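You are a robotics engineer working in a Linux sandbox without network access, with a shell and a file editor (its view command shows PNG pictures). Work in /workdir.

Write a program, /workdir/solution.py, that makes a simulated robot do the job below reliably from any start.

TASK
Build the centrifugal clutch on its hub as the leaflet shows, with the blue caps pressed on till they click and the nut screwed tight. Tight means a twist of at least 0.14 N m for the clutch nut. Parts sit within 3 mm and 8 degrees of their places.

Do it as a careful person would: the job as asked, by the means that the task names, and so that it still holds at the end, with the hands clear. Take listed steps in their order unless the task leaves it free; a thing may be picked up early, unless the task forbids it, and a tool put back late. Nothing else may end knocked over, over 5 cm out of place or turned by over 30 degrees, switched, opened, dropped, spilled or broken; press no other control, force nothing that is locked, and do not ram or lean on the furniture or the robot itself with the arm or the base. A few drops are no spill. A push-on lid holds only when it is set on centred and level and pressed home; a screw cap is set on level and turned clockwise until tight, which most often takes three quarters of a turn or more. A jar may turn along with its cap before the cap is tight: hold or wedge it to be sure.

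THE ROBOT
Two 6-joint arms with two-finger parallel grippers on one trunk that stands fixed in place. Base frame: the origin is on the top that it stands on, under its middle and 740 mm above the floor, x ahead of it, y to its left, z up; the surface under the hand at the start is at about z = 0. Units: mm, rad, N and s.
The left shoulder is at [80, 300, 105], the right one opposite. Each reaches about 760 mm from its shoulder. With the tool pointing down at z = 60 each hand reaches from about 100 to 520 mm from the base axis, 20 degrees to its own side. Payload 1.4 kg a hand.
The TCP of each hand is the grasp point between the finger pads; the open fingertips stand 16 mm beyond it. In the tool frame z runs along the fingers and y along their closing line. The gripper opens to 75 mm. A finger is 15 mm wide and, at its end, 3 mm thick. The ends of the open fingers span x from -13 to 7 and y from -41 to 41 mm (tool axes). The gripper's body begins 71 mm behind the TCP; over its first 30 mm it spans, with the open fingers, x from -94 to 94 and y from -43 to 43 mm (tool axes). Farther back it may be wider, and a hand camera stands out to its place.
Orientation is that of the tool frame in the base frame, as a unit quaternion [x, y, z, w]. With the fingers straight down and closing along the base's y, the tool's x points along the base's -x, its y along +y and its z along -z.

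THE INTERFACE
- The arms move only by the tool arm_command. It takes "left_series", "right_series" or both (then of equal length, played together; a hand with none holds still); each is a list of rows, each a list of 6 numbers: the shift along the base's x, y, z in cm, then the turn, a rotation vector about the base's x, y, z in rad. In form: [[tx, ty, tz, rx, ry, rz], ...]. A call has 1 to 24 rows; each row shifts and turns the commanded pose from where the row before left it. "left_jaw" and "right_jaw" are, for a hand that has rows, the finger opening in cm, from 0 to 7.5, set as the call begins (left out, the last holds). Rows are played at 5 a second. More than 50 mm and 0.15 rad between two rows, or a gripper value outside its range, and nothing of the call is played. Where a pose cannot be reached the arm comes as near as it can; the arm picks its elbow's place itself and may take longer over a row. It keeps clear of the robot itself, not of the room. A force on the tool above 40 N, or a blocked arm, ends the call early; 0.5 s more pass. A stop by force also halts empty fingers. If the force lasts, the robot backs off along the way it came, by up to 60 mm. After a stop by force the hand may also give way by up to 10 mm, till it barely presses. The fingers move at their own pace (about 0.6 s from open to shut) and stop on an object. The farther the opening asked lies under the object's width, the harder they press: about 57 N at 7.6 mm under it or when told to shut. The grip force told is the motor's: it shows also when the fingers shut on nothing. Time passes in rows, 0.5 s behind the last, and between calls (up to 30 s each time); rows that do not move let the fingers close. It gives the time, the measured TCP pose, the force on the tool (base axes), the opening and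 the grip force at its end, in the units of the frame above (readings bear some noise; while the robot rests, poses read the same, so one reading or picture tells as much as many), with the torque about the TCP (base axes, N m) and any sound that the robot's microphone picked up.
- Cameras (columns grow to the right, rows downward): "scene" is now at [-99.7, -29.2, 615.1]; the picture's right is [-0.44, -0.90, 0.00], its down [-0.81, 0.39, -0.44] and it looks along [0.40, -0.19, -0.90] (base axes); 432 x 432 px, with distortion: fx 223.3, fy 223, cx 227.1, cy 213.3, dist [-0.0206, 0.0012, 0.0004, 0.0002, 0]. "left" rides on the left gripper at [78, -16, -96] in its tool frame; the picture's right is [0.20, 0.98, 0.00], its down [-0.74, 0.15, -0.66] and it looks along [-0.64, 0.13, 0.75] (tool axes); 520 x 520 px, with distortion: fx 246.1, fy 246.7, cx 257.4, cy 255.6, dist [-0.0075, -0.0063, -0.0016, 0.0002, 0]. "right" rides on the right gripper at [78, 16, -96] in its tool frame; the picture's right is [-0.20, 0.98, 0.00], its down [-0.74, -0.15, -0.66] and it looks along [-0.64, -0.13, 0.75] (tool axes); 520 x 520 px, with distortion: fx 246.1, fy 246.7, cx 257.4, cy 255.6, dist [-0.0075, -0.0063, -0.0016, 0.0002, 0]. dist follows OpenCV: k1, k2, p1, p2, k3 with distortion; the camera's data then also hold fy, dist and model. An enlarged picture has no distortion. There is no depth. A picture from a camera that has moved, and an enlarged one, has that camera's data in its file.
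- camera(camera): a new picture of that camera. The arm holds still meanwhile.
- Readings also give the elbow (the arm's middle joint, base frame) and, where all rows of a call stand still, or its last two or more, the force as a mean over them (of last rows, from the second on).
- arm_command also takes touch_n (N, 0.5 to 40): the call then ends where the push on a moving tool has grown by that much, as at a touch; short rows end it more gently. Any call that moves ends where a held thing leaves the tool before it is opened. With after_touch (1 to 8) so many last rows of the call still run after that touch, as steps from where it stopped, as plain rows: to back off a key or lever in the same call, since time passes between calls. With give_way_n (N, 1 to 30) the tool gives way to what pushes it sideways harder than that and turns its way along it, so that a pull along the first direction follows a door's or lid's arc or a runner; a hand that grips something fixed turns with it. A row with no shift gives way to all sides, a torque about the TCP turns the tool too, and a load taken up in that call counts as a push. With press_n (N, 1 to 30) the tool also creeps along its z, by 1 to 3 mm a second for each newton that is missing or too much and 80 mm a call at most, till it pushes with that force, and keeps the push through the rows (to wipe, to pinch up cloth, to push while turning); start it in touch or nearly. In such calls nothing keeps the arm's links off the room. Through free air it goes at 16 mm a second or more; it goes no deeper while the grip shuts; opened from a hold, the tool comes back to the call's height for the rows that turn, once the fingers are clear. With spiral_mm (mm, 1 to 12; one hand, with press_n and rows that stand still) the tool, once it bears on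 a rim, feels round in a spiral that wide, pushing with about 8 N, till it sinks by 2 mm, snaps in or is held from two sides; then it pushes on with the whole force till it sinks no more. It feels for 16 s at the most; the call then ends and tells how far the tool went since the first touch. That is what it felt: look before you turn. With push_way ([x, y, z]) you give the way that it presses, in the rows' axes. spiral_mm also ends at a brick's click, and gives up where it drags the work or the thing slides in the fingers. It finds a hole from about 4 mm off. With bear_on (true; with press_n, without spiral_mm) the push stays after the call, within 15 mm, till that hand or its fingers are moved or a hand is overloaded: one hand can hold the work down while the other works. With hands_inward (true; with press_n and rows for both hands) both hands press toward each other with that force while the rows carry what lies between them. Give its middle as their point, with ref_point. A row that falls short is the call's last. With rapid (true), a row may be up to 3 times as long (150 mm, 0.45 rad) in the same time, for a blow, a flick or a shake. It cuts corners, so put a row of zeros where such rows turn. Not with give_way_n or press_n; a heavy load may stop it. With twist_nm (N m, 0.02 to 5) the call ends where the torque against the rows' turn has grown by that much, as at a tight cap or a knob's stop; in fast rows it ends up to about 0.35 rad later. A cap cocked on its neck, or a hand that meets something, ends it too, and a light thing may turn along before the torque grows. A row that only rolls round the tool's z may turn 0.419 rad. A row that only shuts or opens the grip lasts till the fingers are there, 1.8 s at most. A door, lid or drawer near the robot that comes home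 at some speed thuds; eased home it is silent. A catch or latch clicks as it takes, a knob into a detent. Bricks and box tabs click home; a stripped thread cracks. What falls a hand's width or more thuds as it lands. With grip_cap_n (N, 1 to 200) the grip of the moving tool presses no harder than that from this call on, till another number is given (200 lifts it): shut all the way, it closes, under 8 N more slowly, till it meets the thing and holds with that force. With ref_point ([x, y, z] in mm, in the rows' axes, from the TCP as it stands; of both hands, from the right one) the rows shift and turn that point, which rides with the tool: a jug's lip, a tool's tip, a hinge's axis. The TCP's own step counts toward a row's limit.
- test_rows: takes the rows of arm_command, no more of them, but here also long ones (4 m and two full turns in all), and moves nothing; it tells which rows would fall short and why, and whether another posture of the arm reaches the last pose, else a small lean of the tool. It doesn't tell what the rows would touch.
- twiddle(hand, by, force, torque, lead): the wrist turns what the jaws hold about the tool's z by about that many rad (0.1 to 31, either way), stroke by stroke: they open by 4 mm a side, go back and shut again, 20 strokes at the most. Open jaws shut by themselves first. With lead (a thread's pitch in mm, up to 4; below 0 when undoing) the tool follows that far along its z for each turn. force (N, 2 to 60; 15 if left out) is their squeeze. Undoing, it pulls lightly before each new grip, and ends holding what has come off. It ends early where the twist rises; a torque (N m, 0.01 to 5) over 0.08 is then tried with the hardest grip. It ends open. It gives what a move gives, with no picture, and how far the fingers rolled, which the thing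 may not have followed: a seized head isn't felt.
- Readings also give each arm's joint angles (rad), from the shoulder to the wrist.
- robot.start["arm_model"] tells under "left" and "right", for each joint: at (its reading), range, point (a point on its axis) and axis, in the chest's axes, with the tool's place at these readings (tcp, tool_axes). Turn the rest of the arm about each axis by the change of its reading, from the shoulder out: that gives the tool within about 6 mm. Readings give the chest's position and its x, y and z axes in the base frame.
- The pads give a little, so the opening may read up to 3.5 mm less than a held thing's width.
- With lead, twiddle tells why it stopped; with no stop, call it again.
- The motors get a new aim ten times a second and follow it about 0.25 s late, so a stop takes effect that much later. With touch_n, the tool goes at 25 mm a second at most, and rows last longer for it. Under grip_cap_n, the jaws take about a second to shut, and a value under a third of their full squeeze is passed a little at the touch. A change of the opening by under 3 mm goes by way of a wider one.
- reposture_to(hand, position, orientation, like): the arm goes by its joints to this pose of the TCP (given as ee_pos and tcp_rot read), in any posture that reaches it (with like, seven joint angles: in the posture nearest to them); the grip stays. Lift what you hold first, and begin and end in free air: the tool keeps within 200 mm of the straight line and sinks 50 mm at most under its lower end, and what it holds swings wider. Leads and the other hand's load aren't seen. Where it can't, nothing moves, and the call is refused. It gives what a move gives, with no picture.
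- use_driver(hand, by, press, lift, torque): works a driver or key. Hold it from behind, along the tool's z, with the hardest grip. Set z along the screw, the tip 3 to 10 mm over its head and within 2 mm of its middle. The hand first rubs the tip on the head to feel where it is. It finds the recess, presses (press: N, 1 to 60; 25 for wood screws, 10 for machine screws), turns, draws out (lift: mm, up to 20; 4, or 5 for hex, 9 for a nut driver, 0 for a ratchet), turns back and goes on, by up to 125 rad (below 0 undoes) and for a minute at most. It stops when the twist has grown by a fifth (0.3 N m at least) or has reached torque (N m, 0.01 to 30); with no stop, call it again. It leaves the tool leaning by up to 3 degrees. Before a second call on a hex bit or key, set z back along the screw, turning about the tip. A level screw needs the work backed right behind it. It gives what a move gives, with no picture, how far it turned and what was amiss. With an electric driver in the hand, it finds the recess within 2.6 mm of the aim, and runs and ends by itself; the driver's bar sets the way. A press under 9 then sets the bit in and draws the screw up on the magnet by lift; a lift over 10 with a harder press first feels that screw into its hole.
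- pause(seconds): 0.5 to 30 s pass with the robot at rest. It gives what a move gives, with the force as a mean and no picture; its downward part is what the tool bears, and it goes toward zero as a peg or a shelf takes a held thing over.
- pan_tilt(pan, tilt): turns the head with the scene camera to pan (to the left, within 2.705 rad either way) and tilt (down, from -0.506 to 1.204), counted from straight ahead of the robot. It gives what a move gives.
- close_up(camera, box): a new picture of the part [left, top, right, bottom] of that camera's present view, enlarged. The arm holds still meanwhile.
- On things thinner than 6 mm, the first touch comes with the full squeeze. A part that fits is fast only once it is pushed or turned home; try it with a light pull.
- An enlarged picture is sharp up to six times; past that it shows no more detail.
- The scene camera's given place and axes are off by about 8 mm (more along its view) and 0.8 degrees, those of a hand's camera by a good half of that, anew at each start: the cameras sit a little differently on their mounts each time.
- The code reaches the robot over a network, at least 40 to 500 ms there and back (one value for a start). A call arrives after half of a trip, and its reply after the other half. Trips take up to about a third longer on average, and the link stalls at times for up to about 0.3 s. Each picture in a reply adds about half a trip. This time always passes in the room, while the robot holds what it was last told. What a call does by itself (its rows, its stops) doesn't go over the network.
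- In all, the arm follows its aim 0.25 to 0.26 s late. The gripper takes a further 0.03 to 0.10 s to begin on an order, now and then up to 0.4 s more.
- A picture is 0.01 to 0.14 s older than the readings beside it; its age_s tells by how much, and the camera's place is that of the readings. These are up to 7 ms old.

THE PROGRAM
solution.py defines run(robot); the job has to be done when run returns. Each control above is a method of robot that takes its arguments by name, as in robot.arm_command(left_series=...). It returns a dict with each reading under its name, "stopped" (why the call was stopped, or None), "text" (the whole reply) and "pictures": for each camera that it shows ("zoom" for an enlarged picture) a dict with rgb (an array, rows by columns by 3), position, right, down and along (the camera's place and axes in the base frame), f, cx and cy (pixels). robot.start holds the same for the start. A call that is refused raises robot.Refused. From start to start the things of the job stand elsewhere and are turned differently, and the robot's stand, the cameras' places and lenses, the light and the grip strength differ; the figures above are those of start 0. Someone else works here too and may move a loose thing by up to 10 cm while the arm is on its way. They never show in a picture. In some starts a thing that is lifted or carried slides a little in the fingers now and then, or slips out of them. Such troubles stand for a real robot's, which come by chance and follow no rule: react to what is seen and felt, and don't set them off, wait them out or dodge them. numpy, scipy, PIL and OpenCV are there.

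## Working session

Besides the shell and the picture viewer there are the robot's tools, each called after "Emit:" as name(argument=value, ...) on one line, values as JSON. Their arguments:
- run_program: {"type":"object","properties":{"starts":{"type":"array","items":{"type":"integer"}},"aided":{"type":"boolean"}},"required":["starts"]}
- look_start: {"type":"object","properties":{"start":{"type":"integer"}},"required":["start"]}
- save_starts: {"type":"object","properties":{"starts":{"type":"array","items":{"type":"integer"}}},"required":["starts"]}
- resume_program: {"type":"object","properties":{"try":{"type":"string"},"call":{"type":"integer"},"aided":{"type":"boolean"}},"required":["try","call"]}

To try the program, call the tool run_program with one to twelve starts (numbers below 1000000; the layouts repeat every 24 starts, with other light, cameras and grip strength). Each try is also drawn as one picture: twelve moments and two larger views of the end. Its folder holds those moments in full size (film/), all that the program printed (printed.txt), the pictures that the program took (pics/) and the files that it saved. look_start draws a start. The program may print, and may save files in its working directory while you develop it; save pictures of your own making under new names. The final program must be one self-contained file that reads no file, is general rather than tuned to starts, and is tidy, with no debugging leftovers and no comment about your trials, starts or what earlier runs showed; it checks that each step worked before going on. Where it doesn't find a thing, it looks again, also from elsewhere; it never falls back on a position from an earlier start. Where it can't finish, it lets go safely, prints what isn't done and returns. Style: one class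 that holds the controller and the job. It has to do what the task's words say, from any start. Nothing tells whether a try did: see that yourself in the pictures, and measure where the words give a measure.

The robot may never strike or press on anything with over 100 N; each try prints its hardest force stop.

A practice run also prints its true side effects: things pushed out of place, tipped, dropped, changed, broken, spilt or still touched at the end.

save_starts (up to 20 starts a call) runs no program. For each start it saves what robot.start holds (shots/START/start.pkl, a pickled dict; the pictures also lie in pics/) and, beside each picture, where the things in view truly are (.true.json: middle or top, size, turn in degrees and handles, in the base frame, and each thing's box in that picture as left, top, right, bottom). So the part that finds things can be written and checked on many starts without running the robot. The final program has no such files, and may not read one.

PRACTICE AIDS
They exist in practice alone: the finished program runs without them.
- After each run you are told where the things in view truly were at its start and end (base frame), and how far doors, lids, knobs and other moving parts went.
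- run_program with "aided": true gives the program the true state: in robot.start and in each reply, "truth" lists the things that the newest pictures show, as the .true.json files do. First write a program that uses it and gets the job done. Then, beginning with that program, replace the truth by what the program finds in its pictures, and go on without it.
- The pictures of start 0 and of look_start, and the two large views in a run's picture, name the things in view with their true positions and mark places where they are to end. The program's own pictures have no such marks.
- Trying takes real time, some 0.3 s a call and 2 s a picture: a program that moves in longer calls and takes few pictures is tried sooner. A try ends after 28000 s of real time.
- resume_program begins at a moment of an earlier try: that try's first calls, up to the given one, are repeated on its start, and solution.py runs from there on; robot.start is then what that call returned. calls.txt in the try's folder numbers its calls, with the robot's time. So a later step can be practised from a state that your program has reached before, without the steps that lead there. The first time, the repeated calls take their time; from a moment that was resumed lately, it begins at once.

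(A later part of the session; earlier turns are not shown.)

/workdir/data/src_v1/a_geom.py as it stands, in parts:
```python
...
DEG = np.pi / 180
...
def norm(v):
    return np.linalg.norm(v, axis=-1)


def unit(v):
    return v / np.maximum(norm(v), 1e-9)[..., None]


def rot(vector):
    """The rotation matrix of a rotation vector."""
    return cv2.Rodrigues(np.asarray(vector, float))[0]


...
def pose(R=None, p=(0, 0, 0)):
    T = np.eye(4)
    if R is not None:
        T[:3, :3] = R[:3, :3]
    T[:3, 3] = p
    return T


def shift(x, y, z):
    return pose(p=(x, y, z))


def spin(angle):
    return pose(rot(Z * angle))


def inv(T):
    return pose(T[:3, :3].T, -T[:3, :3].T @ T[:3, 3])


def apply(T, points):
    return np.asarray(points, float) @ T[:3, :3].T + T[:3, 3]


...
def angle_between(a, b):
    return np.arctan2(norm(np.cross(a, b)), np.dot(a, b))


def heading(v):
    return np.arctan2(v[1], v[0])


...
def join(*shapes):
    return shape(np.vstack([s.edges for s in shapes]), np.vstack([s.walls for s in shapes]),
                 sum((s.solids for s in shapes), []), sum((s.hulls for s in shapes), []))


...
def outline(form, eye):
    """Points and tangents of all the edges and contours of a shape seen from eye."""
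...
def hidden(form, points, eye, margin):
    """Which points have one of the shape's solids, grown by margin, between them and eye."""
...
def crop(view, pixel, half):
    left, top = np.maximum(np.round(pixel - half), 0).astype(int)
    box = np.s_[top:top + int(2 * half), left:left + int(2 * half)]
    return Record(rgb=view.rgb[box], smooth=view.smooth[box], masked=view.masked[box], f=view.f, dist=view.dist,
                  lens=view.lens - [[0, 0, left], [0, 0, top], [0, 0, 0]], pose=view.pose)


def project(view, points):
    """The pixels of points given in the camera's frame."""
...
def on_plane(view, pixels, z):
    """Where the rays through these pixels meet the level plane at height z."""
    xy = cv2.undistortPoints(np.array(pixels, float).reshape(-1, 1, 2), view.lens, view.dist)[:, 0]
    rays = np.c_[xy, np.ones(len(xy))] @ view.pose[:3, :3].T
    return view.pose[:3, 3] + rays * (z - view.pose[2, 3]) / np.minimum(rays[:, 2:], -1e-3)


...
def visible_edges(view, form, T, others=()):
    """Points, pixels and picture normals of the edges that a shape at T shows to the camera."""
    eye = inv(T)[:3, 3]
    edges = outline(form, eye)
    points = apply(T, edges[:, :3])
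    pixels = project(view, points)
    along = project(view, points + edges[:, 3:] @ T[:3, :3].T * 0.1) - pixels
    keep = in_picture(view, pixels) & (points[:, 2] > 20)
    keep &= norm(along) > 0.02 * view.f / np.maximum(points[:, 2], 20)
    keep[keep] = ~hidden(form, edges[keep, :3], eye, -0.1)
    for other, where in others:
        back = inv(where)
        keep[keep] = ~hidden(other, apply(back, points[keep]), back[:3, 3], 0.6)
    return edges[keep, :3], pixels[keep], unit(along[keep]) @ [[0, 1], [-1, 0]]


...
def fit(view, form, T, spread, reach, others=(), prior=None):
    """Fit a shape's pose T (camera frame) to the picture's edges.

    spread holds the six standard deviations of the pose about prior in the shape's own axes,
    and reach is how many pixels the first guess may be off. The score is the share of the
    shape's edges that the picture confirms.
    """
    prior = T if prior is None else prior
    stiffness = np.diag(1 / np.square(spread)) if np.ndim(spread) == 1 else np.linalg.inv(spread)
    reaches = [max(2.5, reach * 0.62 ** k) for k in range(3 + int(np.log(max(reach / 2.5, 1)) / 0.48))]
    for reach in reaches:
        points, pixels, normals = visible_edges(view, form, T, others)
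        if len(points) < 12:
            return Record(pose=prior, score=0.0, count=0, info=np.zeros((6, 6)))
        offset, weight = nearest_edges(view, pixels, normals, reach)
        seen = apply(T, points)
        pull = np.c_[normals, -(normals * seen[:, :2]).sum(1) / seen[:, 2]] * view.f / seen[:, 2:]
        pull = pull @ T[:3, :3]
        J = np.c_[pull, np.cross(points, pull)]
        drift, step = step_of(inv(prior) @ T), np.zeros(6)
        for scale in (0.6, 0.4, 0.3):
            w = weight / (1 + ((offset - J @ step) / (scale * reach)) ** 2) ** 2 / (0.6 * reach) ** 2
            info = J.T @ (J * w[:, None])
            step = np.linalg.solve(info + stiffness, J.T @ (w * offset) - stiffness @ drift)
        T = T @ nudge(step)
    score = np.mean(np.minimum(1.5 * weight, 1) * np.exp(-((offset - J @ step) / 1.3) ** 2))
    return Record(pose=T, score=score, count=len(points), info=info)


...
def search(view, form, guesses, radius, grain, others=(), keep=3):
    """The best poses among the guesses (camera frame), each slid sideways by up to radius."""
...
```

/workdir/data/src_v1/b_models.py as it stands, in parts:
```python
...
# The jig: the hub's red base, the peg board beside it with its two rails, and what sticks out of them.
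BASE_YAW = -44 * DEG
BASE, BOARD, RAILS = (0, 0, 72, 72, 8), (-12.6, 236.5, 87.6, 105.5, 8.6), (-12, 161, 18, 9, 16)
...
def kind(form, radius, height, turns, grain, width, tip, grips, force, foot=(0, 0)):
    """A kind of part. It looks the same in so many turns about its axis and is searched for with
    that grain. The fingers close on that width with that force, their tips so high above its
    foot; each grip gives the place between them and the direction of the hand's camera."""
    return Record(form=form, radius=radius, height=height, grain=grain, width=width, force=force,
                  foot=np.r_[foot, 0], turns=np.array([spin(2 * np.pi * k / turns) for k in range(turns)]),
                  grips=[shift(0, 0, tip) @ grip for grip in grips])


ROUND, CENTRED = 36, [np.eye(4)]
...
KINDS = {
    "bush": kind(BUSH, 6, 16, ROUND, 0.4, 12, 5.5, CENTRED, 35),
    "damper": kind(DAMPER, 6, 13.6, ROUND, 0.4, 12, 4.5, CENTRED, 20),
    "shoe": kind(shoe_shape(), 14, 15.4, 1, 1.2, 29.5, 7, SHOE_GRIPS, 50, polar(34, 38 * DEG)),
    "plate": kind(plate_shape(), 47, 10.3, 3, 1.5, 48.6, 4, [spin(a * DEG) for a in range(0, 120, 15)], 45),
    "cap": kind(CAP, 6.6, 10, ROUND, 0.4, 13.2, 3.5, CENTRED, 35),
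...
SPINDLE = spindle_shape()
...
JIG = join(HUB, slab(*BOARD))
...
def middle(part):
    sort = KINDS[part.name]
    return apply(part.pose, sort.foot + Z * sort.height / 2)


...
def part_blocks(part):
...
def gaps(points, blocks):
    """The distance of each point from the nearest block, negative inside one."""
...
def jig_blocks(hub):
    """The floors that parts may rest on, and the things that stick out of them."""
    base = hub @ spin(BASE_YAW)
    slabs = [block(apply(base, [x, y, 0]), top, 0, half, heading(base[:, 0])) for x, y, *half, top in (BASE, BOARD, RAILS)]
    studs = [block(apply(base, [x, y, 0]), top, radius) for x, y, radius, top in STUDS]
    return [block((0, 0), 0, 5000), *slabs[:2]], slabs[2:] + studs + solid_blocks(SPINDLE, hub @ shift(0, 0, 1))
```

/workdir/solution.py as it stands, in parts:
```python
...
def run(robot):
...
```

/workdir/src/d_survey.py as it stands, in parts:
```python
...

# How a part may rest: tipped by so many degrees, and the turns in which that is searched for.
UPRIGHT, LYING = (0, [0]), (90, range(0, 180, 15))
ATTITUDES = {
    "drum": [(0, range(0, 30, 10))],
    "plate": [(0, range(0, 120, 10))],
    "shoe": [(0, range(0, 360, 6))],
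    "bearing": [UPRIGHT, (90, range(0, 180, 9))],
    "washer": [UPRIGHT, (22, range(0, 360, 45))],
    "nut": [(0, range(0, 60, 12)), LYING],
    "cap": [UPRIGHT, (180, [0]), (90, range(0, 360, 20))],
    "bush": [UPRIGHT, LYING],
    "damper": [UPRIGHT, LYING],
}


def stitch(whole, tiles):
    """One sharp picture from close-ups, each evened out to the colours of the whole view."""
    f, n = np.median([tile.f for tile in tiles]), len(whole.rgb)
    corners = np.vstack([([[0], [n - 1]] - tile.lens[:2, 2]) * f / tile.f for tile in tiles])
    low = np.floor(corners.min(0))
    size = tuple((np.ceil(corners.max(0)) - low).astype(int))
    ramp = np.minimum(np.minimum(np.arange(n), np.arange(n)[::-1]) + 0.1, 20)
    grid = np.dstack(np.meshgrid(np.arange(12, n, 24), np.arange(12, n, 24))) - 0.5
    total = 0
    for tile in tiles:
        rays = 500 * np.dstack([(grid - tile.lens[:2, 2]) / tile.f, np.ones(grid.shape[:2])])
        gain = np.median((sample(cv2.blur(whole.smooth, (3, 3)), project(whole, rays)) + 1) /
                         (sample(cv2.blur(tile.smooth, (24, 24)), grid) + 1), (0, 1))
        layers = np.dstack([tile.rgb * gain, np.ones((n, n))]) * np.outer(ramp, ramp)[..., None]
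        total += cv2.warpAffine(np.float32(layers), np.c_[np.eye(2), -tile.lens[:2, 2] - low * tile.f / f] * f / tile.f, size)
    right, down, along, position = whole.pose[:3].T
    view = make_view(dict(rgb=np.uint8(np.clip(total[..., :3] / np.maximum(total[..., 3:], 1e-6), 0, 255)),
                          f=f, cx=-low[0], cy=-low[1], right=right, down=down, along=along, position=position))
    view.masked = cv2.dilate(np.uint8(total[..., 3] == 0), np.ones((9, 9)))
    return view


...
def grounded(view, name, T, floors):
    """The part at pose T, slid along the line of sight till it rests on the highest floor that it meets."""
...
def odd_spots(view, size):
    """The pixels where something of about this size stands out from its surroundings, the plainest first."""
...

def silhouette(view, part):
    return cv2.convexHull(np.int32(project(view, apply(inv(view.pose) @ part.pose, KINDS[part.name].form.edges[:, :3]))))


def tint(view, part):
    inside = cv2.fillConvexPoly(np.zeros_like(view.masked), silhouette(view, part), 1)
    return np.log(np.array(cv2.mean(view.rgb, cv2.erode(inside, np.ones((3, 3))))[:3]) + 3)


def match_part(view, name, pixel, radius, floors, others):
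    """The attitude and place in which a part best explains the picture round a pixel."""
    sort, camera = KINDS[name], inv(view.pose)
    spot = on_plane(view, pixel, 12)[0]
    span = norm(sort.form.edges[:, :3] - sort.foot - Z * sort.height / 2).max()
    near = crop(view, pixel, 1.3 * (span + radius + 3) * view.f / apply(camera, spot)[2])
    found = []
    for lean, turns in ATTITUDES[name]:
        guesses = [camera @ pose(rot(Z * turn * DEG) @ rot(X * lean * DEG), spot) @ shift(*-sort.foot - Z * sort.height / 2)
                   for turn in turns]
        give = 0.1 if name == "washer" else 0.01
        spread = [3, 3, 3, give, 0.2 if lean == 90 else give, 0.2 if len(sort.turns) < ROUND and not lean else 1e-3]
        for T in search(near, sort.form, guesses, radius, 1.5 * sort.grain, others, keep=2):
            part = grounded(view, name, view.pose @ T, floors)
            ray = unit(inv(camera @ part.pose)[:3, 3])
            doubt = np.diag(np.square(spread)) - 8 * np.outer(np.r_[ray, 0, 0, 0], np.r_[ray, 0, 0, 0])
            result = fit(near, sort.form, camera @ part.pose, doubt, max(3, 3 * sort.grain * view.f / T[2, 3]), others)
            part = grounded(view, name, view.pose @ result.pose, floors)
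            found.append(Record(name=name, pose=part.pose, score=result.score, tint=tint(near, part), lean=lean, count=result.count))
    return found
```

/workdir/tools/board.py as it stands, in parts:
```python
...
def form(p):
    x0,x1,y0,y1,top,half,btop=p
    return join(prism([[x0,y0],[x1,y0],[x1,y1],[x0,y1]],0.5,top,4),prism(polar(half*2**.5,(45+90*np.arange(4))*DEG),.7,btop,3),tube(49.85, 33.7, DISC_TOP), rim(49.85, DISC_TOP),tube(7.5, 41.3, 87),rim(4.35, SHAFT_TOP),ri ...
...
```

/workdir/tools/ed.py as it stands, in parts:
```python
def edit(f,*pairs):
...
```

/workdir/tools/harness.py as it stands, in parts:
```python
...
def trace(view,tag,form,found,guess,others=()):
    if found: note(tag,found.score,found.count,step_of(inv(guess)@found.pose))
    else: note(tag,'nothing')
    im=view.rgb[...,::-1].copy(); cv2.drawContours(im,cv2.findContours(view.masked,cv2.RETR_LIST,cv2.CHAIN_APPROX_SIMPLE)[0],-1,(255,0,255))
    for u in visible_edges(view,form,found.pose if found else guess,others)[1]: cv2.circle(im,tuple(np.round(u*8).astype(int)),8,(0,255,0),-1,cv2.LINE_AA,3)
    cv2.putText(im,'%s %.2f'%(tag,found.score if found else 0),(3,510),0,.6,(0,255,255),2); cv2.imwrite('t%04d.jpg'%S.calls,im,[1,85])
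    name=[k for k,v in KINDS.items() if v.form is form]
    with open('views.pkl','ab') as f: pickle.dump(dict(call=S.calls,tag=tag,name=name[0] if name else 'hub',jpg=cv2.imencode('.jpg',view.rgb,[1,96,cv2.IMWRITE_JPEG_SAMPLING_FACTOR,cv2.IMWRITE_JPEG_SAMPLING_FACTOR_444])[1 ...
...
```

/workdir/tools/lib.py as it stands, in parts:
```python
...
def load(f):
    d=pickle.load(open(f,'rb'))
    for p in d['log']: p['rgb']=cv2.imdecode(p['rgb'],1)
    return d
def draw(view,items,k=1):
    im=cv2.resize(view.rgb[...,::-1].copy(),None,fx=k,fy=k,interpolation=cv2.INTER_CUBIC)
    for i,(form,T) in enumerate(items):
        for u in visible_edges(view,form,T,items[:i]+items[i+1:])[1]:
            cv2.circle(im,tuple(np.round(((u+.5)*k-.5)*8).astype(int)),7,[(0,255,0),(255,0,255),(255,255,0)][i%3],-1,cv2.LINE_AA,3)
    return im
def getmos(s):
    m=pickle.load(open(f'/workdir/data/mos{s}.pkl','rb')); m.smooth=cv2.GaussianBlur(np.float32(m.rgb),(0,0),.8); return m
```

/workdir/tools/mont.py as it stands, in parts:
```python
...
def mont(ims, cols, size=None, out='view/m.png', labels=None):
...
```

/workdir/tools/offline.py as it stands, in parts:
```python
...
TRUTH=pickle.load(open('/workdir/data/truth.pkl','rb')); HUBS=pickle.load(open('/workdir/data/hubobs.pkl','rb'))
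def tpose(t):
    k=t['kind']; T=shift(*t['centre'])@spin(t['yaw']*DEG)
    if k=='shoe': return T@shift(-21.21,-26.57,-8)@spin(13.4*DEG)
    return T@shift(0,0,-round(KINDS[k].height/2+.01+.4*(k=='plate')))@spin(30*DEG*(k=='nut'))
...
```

View /workdir/view/m.png

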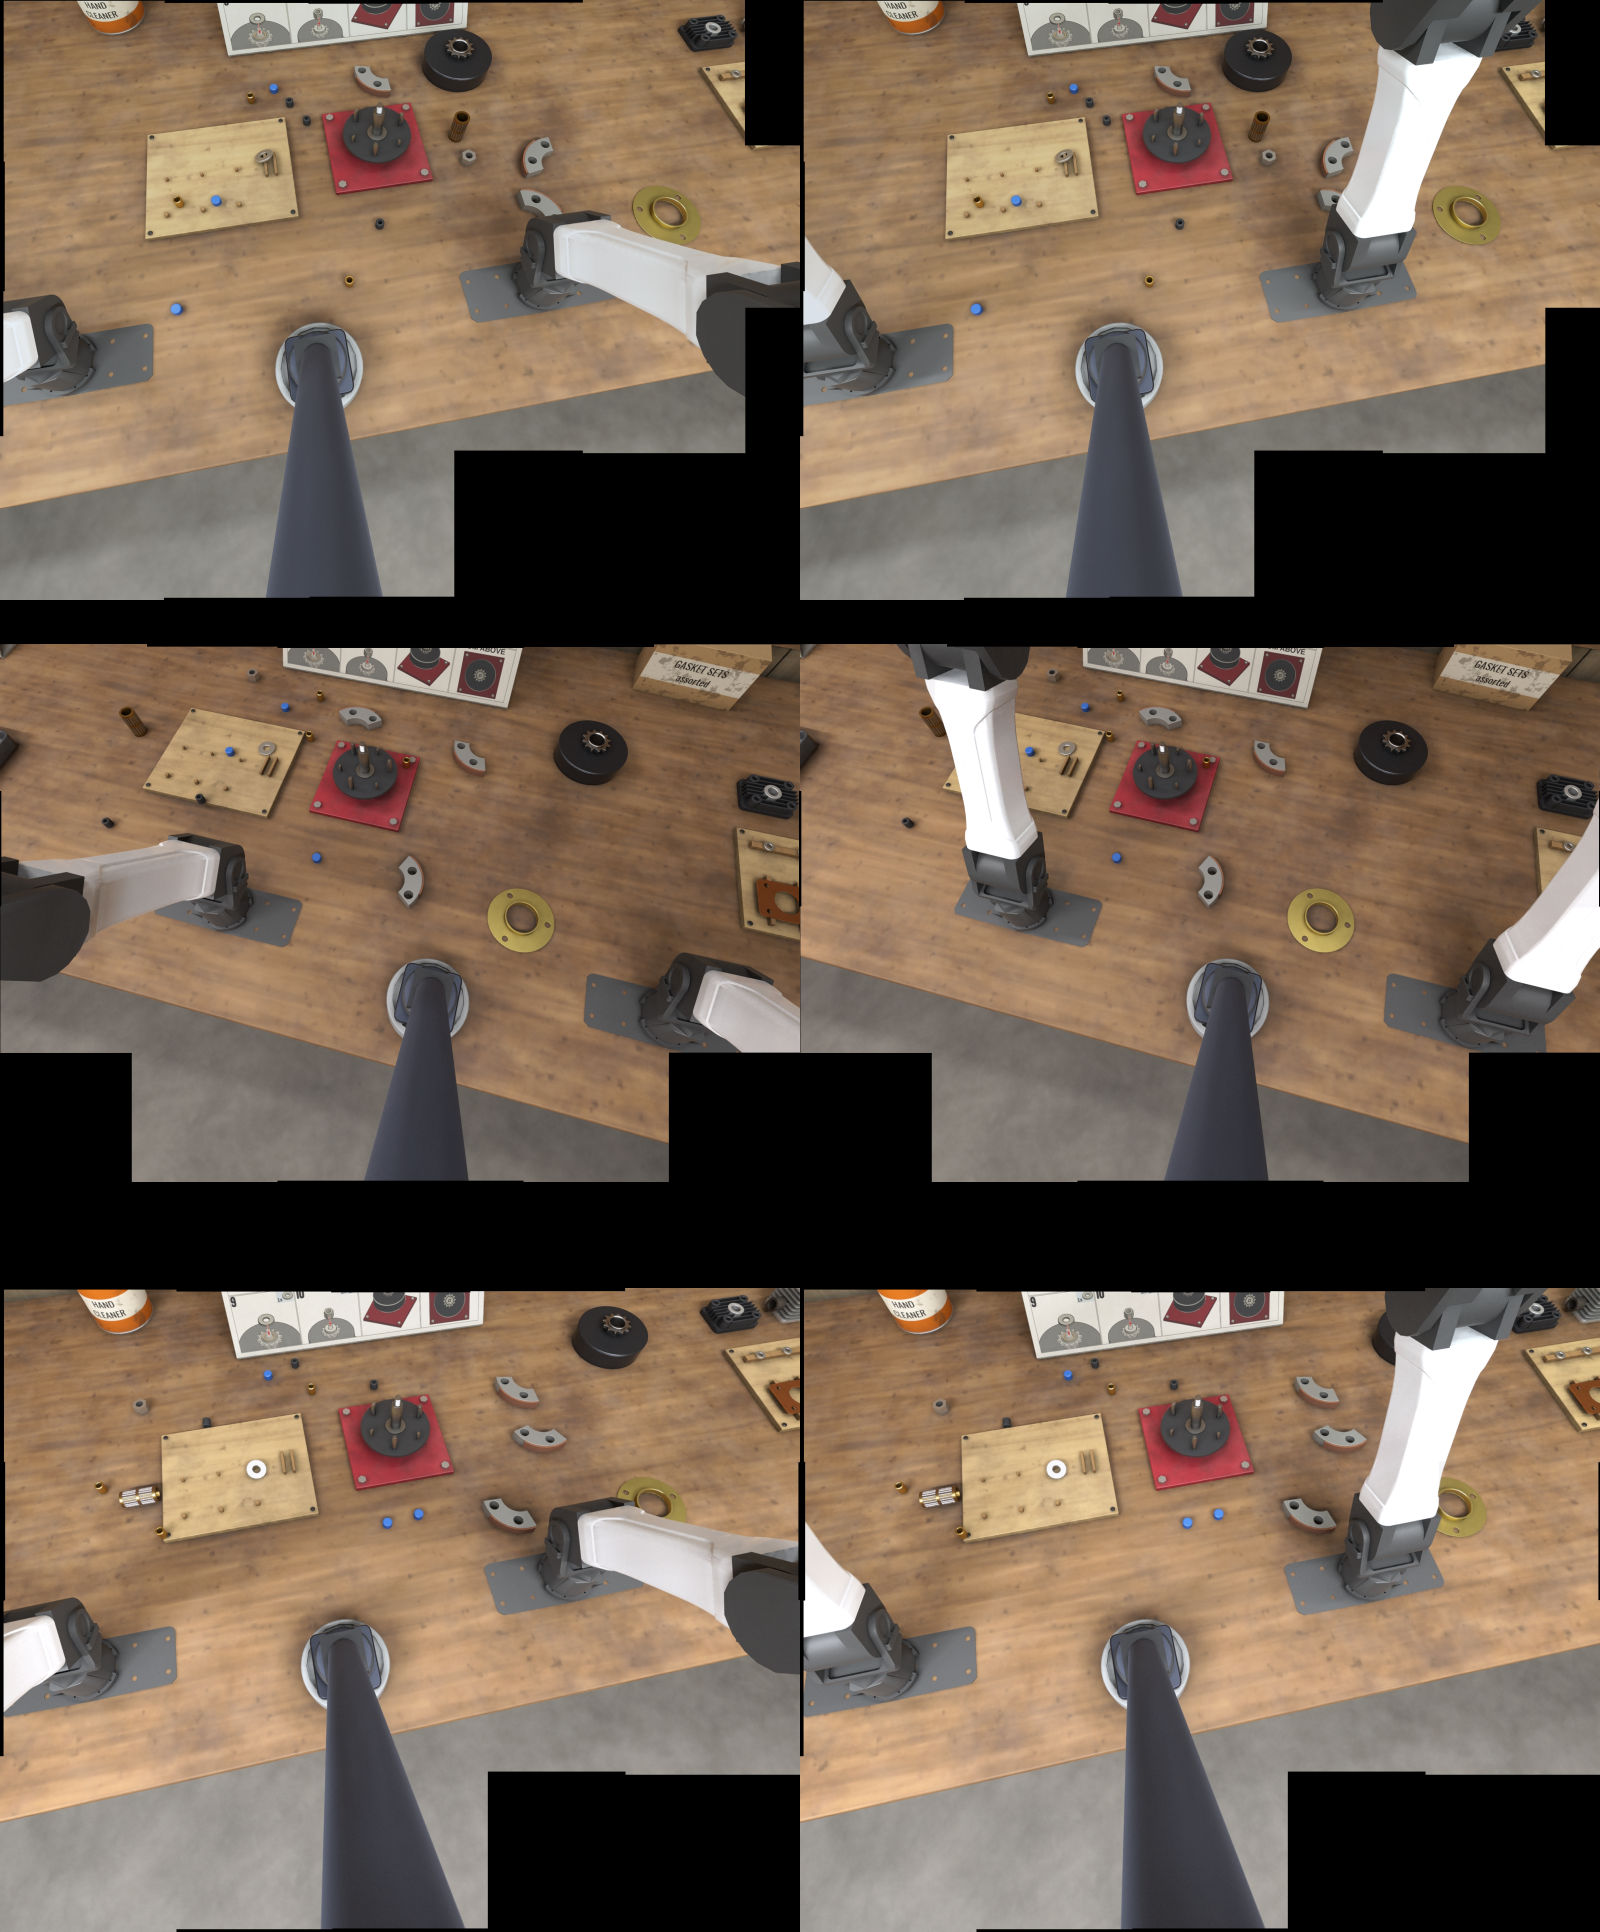

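```bash
cd /workdir
python3 - <<'EOF'
import sys; sys.path.insert(0,'tools')
from ed import edit
edit('src/d_survey.py',
('# How a part may rest','def stitch'),'''# How a part may rest: tipped by so many degrees, and the turns in which that is searched for.
UPRIGHT, LYING = (0, [0]), (90, range(0, 180, 15))
ATTITUDES = {
    "drum": [(0, range(0, 30, 10))],
    "plate": [(0, range(0, 120, 10))],
    "shoe": [(0, range(0, 360, 6))],
    "bearing": [UPRIGHT, (90, range(0, 180, 9))],
    "washer": [UPRIGHT, (22, range(0, 360, 45))],
    "nut": [(0, range(0, 60, 12)), LYING],
    "cap": [UPRIGHT, (180, [0]), (90, range(0, 360, 20))],
    "bush": [UPRIGHT, LYING],
    "damper": [UPRIGHT, LYING],
}

# A part's colour against the bench, as ranges of logarithms: lightness, red over blue, and green.
TINTS = {
    "drum": [(-1.2, -0.6), (-0.45, -0.25), (-0.05, 0.0)],
    "plate": [(-0.4, 0.7), (0.1, 0.5), (0.14, 0.23)],
    "shoe": [(-0.2, 0.6), (-0.42, -0.12), (-0.04, 0.04)],
    "bearing": [(-1.05, 0.3), (-0.22, 0.62), (0.0, 0.16)],
    "washer": [(-0.2, 0.8), (-0.45, -0.12), (-0.03, 0.04)],
    "nut": [(-0.3, 0.6), (-0.4, -0.08), (-0.02, 0.04)],
    "cap": [(-0.5, 0.4), (-1.6, -1.0), (-0.1, 0.05)],
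    "bush": [(-0.7, 0.3), (0.3, 0.8), (0.05, 0.26)],
    "damper": [(-1.1, -0.5), (-0.5, -0.28), (-0.06, 0.02)],
}
SIZES = {60: ["drum", "plate"], 35: ["shoe"], 22: ["bearing", "washer"], 13: ["nut", "cap", "bush", "damper"]}


''',
('def silhouette',None),'''def silhouette(view, part):
    corners = project(view, apply(inv(view.pose) @ part.pose, KINDS[part.name].form.edges[:, :3]))
    return cv2.fillConvexPoly(np.zeros_like(view.masked), cv2.convexHull(np.int32(corners)), 1)


def tint_error(name, colours, bench):
    """How far colours lie outside the range of a kind of part, in units of what light may change."""
    mix = np.array([[1 / 3, 1, -0.5], [1 / 3, 0, 1], [1 / 3, -1, -0.5]])
    tint = np.log((colours + 3.0) / (bench + 3.0)) @ mix
    return norm((tint - np.clip(tint, *np.transpose(TINTS[name]))) / [0.4, 0.2, 0.08])


def match_part(view, name, pixel, radius, floors, others, bench):
    """The attitudes and places in which a part may explain the picture round a pixel, with their merits."""
    sort, camera = KINDS[name], inv(view.pose)
    spot = on_plane(view, pixel, 12)[0]
    span = norm(sort.form.edges[:, :3] - sort.middle).max()
    near = crop(view, pixel, 1.3 * (span + radius + 3) * view.f / apply(camera, spot)[2])
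    if np.mean(tint_error(name, cv2.resize(near.rgb, (24, 24), interpolation=cv2.INTER_AREA), bench) < 0.5) < 0.01:
        return
    for lean, turns in ATTITUDES[name]:
        guesses = [camera @ pose(rot(Z * turn * DEG) @ rot(X * lean * DEG), spot) @ shift(*-sort.middle) for turn in turns]
        give = 0.1 if name == "washer" else 0.01
        spread = [3, 3, 3, give, 0.2 if lean == 90 else give, 0.2 if len(sort.turns) < ROUND and not lean else 1e-3]
        for T in search(near, sort.form, guesses, radius, 1.5 * sort.grain, others, keep=2):
            T = camera @ grounded(view, name, view.pose @ T, floors).pose
            ray = np.r_[unit(inv(T)[:3, 3]), 0, 0, 0]
            found = fit(near, sort.form, T, np.diag(np.square(spread)) - 8 * np.outer(ray, ray),
                        max(3, 3 * sort.grain * view.f / T[2, 3]), others)
            part = grounded(view, name, view.pose @ found.pose, floors)
            colour = np.array(cv2.mean(near.rgb, cv2.erode(silhouette(near, part), np.ones((3, 3))))[:3])
            part.merit = found.score * min(found.shown / 0.7, 1) * np.exp(-tint_error(name, colour, bench) ** 2)
            part.merit -= 0.05 * (lean > 45)
            yield part


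def find_parts(view, names, hub, floors, built):
    """What looks like these kinds of parts round the hub. Large ones come first and cover their place."""
    bench = np.median(view.rgb[view.masked == 0][::50], 0)
    others = [(form, inv(view.pose) @ T) for form, T in built]
    parts = []
    for size, group in SIZES.items():
        pixels = odd_spots(view, size)
        matches = [part for pixel in pixels[in_work_area(hub, on_plane(view, pixels, 10))] for name in group if name in names
                   for part in match_part(view, name, pixel, 0.72 * size, floors, others, bench)]
        for part in apart([part for part in matches if part.merit > 0.36]):
            parts.append(part)
            if part.merit > 0.62 and size > 30:
                view.masked |= silhouette(view, part)
    return apart(parts)


def apart(parts):
    """The parts by falling merit, without those that would share their place with a better one."""
    kept = []
    for part in sorted(parts, key=lambda part: -part.merit):
        if not any(overlap(part, other) or overlap(other, part) for other in kept):
            kept.append(part)
    return kept


def overlap(part, other):
    return gaps(middle(part)[None], part_blocks(other))[0] < 2


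def in_work_area(hub, points):
    """Which points lie near the hub, before the leaflet, and within an arm's reach."""
    x, y, _ = apply(inv(hub @ spin(BASE_YAW)), points).T
    stretch = np.min([norm(points[:, :2] - foot[:2]) for foot in ARM_FEET.values()], 0)
    return (x > -300) & (x < LEAFLET_X) & (np.hypot(x, y) < 540) & (stretch < 540) & (stretch > 50)
''')
edit('src/a_geom.py',
'''            return Record(pose=prior, score=0.0, count=0, info=np.zeros((6, 6)))''','''            return Record(pose=prior, score=0.0, shown=0.0, info=np.zeros((6, 6)))''',
'''    return Record(pose=T, score=score, count=len(points), info=info)''','''    eye = inv(T)[:3, 3]
    shown = len(points) / max(np.sum(~hidden(form, outline(form, eye)[:, :3], eye, -0.1)), 1)
    return Record(pose=T, score=score, shown=shown, info=info)''',
'''The score is the share of the
    shape's edges that the picture confirms.''','''Of the shape's edges, shown is the share
    that nothing else hides, and the score is the share of those that the picture confirms.''')
edit('src/b_models.py',
'''                  foot=np.r_[foot, 0], turns''','''                  foot=np.r_[foot, 0], middle=np.r_[foot, height / 2], turns''',
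'''    sort = KINDS[part.name]
    return apply(part.pose, sort.foot + Z * sort.height / 2)''','''    return apply(part.pose, KINDS[part.name].middle)''',
'''BASE_YAW = -44 * DEG''','''BASE_YAW, LEAFLET_X = -44 * DEG, 195''')
edit('tools/harness.py','found.score,found.count,','found.score,found.shown,')
EOF
cat > tools/det.py <<'EOF'
from offline import *
import time,multiprocessing,os
cv2.setNumThreads(1)
def level(s):
    if isinstance(s,str):
        m=pickle.load(open(s,'rb'))[0]; m.rgb=cv2.imdecode(m.rgb,1); m.masked=cv2.imdecode(m.masked,0); m.smooth=cv2.GaussianBlur(np.float32(m.rgb),(0,0),.8); r=m.jig
    else:
        m=getmos(s); m.masked=cv2.dilate(np.uint8(m.rgb.sum(-1)==0),np.ones((9,9))); r=fit(m,JIG,inv(m.pose)@HUBS[s]['W']@spin(-HUBS[s]['phase']-BASE_YAW),[3,3,3,.01,.01,.01],8)
    W=m.pose@r.pose; hub=shift(*W[:2,3],0)@spin(heading(W[:,0])); m.pose=hub@inv(r.pose); return m,hub,r.score
def one(s):
    t0=time.time(); m,hub,sc=level(s); floors,fix=jig_blocks(hub)
    parts=find_parts(m,list(KINDS),hub,floors,[(SPINDLE,hub)])
    if isinstance(s,str): s=int(s.split('start')[1].split('/')[0])
    tr=[t for t in TRUTH[s%24] if t['kind'] in KINDS]; C=np.array([middle(Record(name=t['kind'],pose=tpose(t))) for t in tr])
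    d=[min((middle(p)-c for c,t in zip(C,tr) if t['kind']==p.name),key=norm) for p in parts if p.merit>.6]; off=np.median(d,0)
    used=set(); o=[]
    for t,c in zip(tr,C):
        k=[i for i,p in enumerate(parts) if p.name==t['kind'] and norm((middle(p)-c-off)[:2])<10]
        if not k: o.append('MISS %s %s'%(t['kind'],c[:2].astype(int))); continue
        used.add(k[0]); p=parts[k[0]]; tilt=angle_between(p.pose[:3,2],Z)/DEG
        if p.merit<.6 or abs(tilt-t['tilt'])>15: o.append('%s %.2f t%d/%d'%(p.name,p.merit,tilt,t['tilt']))
    f=['%s %.2f t%d %s'%(p.name,p.merit,angle_between(p.pose[:3,2],Z)/DEG,(middle(p)-hub[:3,3])[:2].astype(int)) for i,p in enumerate(parts) if i not in used]
    print(s,'%.0fs'%(time.time()-t0),', '.join(o),' FALSE:',', '.join(f[:4]),flush=True)
if __name__=='__main__':
    multiprocessing.Pool(2).map(one,[int(a) if a.isdigit() else a for a in sys.argv[1:]] or [s for s in range(24) if s!=4]+glob.glob('runs/031*/mos.pkl'),1)
EOF
time python3 tools/det.py
```

```text
0 34s MISS shoe [ 165 -340], MISS plate [ 129 -520], drum 0.49 t0/0  FALSE: bearing 0.63 t89 [ 52 154], bearing 0.55 t90 [-24 154], damper 0.50 t90 [ 110 -321], damper 0.50 t90 [-165  456]
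1 37s drum 0.57 t0/0  FALSE: damper 0.52 t90 [-164  255], damper 0.51 t89 [134 281], nut 0.47 t90 [ 31 402], damper 0.47 t90 [162 476]
3 27s washer 0.54 t1/0, MISS cap [430 354], MISS nut [486 437], MISS damper [139 530], MISS damper [123 383]  FALSE: damper 0.52 t90 [189 336], bearing 0.51 t90 [ 32 438], damper 0.51 t90 [-166 -498], damper 0.50 t90 [ 93 355]
2 33s MISS plate [ 174 -496], MISS drum [ 359 -447]  FALSE: damper 0.54 t89 [ 146 -444], nut 0.50 t89 [-300   54], damper 0.50 t90 [-118 -240], damper 0.49 t89 [-194 -293]
5 37s MISS drum [ 370 -339], MISS cap [360 353]  FALSE: damper 0.57 t90 [  88 -496], bearing 0.54 t90 [  48 -530], damper 0.53 t89 [  94 -310], damper 0.50 t89 [-169  358]
6 34s MISS damper [161  45], MISS plate [ 213 -448], MISS bearing [469 -11], MISS drum [ 390 -397]  FALSE: bearing 0.63 t90 [ 50 155], bearing 0.62 t90 [-94 154], damper 0.55 t90 [  45 -246], bush 0.55 t89 [154 124]
7 35s MISS drum [ 532 -397], MISS plate [ 186 -397], bush 0.58 t89/90  FALSE: damper 0.51 t90 [-168  407], bearing 0.47 t90 [  48 -260], damper 0.47 t89 [  76 -453], bearing 0.46 t90 [-93 152]
8 38s MISS plate [ 201 -364], drum 0.55 t0/0  FALSE: damper 0.53 t89 [181 469], damper 0.50 t89 [111 507], damper 0.48 t90 [ 102 -437], bearing 0.47 t89 [  60 -260]
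9 35s damper 0.56 t90/90  FALSE: damper 0.51 t90 [196 457], damper 0.50 t90 [-167 -396], bearing 0.49 t90 [ 39 258], damper 0.49 t90 [157 484]
10 35s MISS shoe [ 421 -345], MISS plate [ 295 -337], MISS washer [291  57]  FALSE: bearing 0.66 t90 [ 43 154], damper 0.58 t90 [-162  460], bearing 0.55 t90 [-91 151], bearing 0.52 t90 [-23 154]
11 33s MISS bush [396 385], MISS bush [453 372]  FALSE: bush 0.58 t90 [150 122], nut 0.56 t89 [ 199 -125], damper 0.56 t90 [-165  254], damper 0.53 t90 [ 91 460]
12 36s MISS shoe [ 501 -181], MISS drum [ 374 -333]  FALSE: damper 0.54 t90 [-167  251], nut 0.52 t89 [ 174 -264], nut 0.49 t90 [-295  -24], damper 0.48 t89 [-241  306]
14 26s MISS cap [139 391], MISS bush [323 716], MISS damper [215 689], MISS bush [119 581]  FALSE: damper 0.54 t90 [155 205], damper 0.43 t0 [172  86], damper 0.41 t0 [171 184], nut 0.41 t90 [-257 -275]
13 35s MISS drum [ 434 -425]  FALSE: damper 0.49 t90 [  74 -265], damper 0.49 t89 [  99 -441], damper 0.47 t89 [ 120 -360], damper 0.46 t89 [120 514]
16 31s MISS plate [ 297 -422], MISS drum [ 453 -476]  FALSE: bearing 0.63 t89 [ 52 154], damper 0.52 t89 [  92 -388], damper 0.50 t90 [  34 -346], damper 0.50 t89 [  88 -338]
15 38s drum 0.45 t0/0, MISS cap [397 356]  FALSE: damper 0.55 t90 [  80 -477], damper 0.53 t90 [ 105 -483], damper 0.52 t89 [-241 -343], damper 0.50 t90 [ 135 -514]
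18 26s MISS bush [209 578], MISS cap [449 442], MISS cap [504 440]  FALSE: bush 0.59 t90 [151   2], damper 0.49 t90 [105 359], damper 0.43 t89 [204 334], damper 0.41 t90 [171 173]
17 32s MISS shoe [ 195 -457], MISS plate [ 310 -442]  FALSE: bearing 0.67 t90 [ 52 154], bearing 0.66 t90 [-92 155], bearing 0.53 t90 [-23 155], damper 0.52 t90 [-241 -242]
20 36s MISS drum [ 419 -356]  FALSE: damper 0.54 t90 [ 129 -430], damper 0.51 t89 [ 128 -412], damper 0.50 t90 [155 392], damper 0.49 t90 [  91 -502]
19 38s shoe 0.51 t0/0, MISS drum [ 207 -409], bush 0.58 t0/0  FALSE: damper 0.57 t89 [188 409], damper 0.54 t90 [  60 -323], damper 0.54 t90 [109 443], damper 0.52 t90 [  96 -515]
22 34s MISS plate [ 287 -564], MISS drum [ 447 -447]  FALSE: bearing 0.65 t90 [-94 153], bearing 0.64 t90 [ 50 155], damper 0.56 t90 [  93 -380], damper 0.53 t89 [  80 -212]
21 34s MISS plate [ 125 -454], MISS drum [ 320 -449]  FALSE: bearing 0.67 t90 [-93 154], bearing 0.62 t90 [ 52 154], damper 0.54 t90 [  81 -381], damper 0.54 t90 [-166  456]
46 21s MISS plate [ 287 -564]  FALSE: bearing 0.64 t90 [-92 155], bearing 0.62 t90 [ 53 154], bearing 0.52 t90 [-21 154], damper 0.50 t89 [-162  460]
23 30s MISS shoe [ 357 -337], MISS plate [ 132 -459], drum 0.57 t0/0  FALSE: bearing 0.65 t90 [-93 154], bearing 0.62 t90 [ 51 154], washer 0.55 t1 [-14 364], nut 0.54 t90 [  34 -233]
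47 26s MISS plate [ 132 -459]  FALSE: bearing 0.65 t90 [-94 154], bearing 0.60 t89 [ 46 155], washer 0.52 t1 [-16 364], bearing 0.52 t90 [-10 154]
27 23s MISS washer [333 348], MISS damper [123 383]  FALSE: bearing 0.50 t90 [ 27 439], damper 0.49 t90 [-166  149], damper 0.45 t89 [-219 -454], nut 0.42 t89 [-296 -220]
24 24s MISS shoe [ 165 -340], MISS plate [ 129 -520], washer 0.58 t22/27  FALSE: bearing 0.64 t90 [-93 154], bearing 0.63 t90 [ 51 154], bearing 0.55 t90 [-24 154], nut 0.50 t89 [-303   85]
real	7m23.176s
user	14m20.368s
sys	0m0.623s
```

```bash
cd /workdir && cat > tools/det3.py <<'EOF'
from det import *
import cProfile,pstats
ims=[]
for s,k,name in [('runs/031_start24/mos.pkl',0,'plate'),('runs/031_start46/mos.pkl',22,'plate'),('runs/031_start27/mos.pkl',3,'washer'),(10,10,'washer'),('runs/031_start24/mos.pkl',0,'washer'),(6,6,'bearing'),(11,11,'bush'),(6,6,'damper')]:
    m,hub,sc=level(s); floors,fix=jig_blocks(hub); bench=np.median(m.rgb[m.masked==0][::50],0)
    for t in TRUTH[k]:
        if t['kind']!=name: continue
        px=project(m,apply(inv(m.pose),t['centre'])); size=[a for a,g in SIZES.items() if name in g][0]
        P=odd_spots(m,size); j=norm(P-px).argmin()
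        r=list(match_part(m,name,px,.72*size,floors,[(SPINDLE,inv(m.pose)@hub)],bench)); p=max(r,key=lambda p:p.merit,default=None)
        c=crop(m,px,max(50,size*2.5)); ims.append(cv2.resize(draw(c,[(KINDS[name].form,inv(m.pose)@p.pose)] if p else [],2),(330,330)))
        if p:
            col=np.array(cv2.mean(m.rgb,silhouette(m,p))[:3]); tt=np.log((col+3)/(bench+3))
        print(k,name,'spot',j,len(P),norm(P[j]-px).round(),p and (round(p.merit,2),'%.2f %.2f %.2f'%(tt.mean(),tt[0]-tt[2],tt[1]-tt[0]/2-tt[2]/2)),bench)
mont(ims,6)
m,hub,sc=level('runs/031_start24/mos.pkl'); floors,fix=jig_blocks(hub)
cProfile.run('find_parts(m,list(KINDS),hub,floors,[(SPINDLE,hub)])','/tmp/p'); pstats.Stats('/tmp/p').sort_stats('cumtime').print_stats(16)
EOF
python3 tools/det3.py | cut -c1-150
```

```text
0 plate spot 14 29 167.0 (np.float64(0.85), '-0.15 0.31 0.18') [149. 125. 100.]
22 plate spot 22 32 29.0 (np.float64(0.41), '-0.22 0.37 0.19') [127. 101.  79.]
3 washer spot 32 113 45.0 (np.float64(0.52), '0.20 -0.20 0.00') [127. 102.  80.]
10 washer spot 80 124 40.0 (np.float64(0.82), '0.09 -0.22 0.02') [170. 131. 101.]
0 washer spot 52 112 31.0 (np.float64(0.63), '-0.01 -0.11 0.02') [149. 125. 100.]
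6 bearing spot 15 121 25.0 (np.float64(0.95), '-0.87 0.44 0.11') [149. 120.  95.]
11 bush spot 43 296 33.0 None [146. 118.  91.]
11 bush spot 222 296 33.0 None [146. 118.  91.]
11 bush spot 13 296 28.0 (np.float64(0.09), '-0.02 0.13 0.05') [146. 118.  91.]
6 damper spot 30 230 6.0 (np.float64(0.82), '-0.75 -0.38 -0.02') [149. 120.  95.]
6 damper spot 227 230 77.0 (np.float64(0.84), '-0.58 -0.39 -0.01') [149. 120.  95.]
6 damper spot 17 230 8.0 (np.float64(0.8), '-0.68 -0.36 0.00') [149. 120.  95.]
Wed Dec 23 18:45:27 2026    /tmp/p

         7438608 function calls in 26.569 seconds

   Ordered by: cumulative time
   List reduced from 232 to 16 due to restriction <16>

   ncalls  tottime  percall  cumtime  percall filename:lineno(function)
        1    0.000    0.000   26.569   26.569 {built-in method builtins.exec}
        1    0.000    0.000   26.568   26.568 <string>:1(<module>)
        1    0.055    0.055   26.568   26.568 /workdir/src/d_survey.py:143(find_parts)
     1607    0.119    0.000   26.272    0.016 /workdir/src/d_survey.py:119(match_part)
      545    0.749    0.001   18.325    0.034 /workdir/src/a_geom.py:340(search)
     8928    0.078    0.000   10.021    0.001 {built-in method builtins.sum}
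     5589    0.099    0.000    9.985    0.002 /workdir/src/a_geom.py:330(match_edges)
    16767    0.015    0.000    9.451    0.001 /workdir/src/a_geom.py:336(<genexpr>)
    11178    9.436    0.001    9.436    0.001 {filter2D}
     9172    0.550    0.000    9.176    0.001 /workdir/src/a_geom.py:251(visible_edges)
     1046    0.330    0.000    6.505    0.006 /workdir/src/a_geom.py:290(fit)
    19321    3.661    0.000    6.238    0.000 /workdir/src/a_geom.py:170(hidden)
   499767    3.049    0.000    3.049    0.000 {method 'reduce' of 'numpy.ufunc' objects}
   165338    0.146    0.000    2.554    0.000 /workdir/src/a_geom.py:21(norm)
     3339    0.181    0.000    1.385    0.000 /workdir/src/a_geom.py:277(nearest_edges)
```

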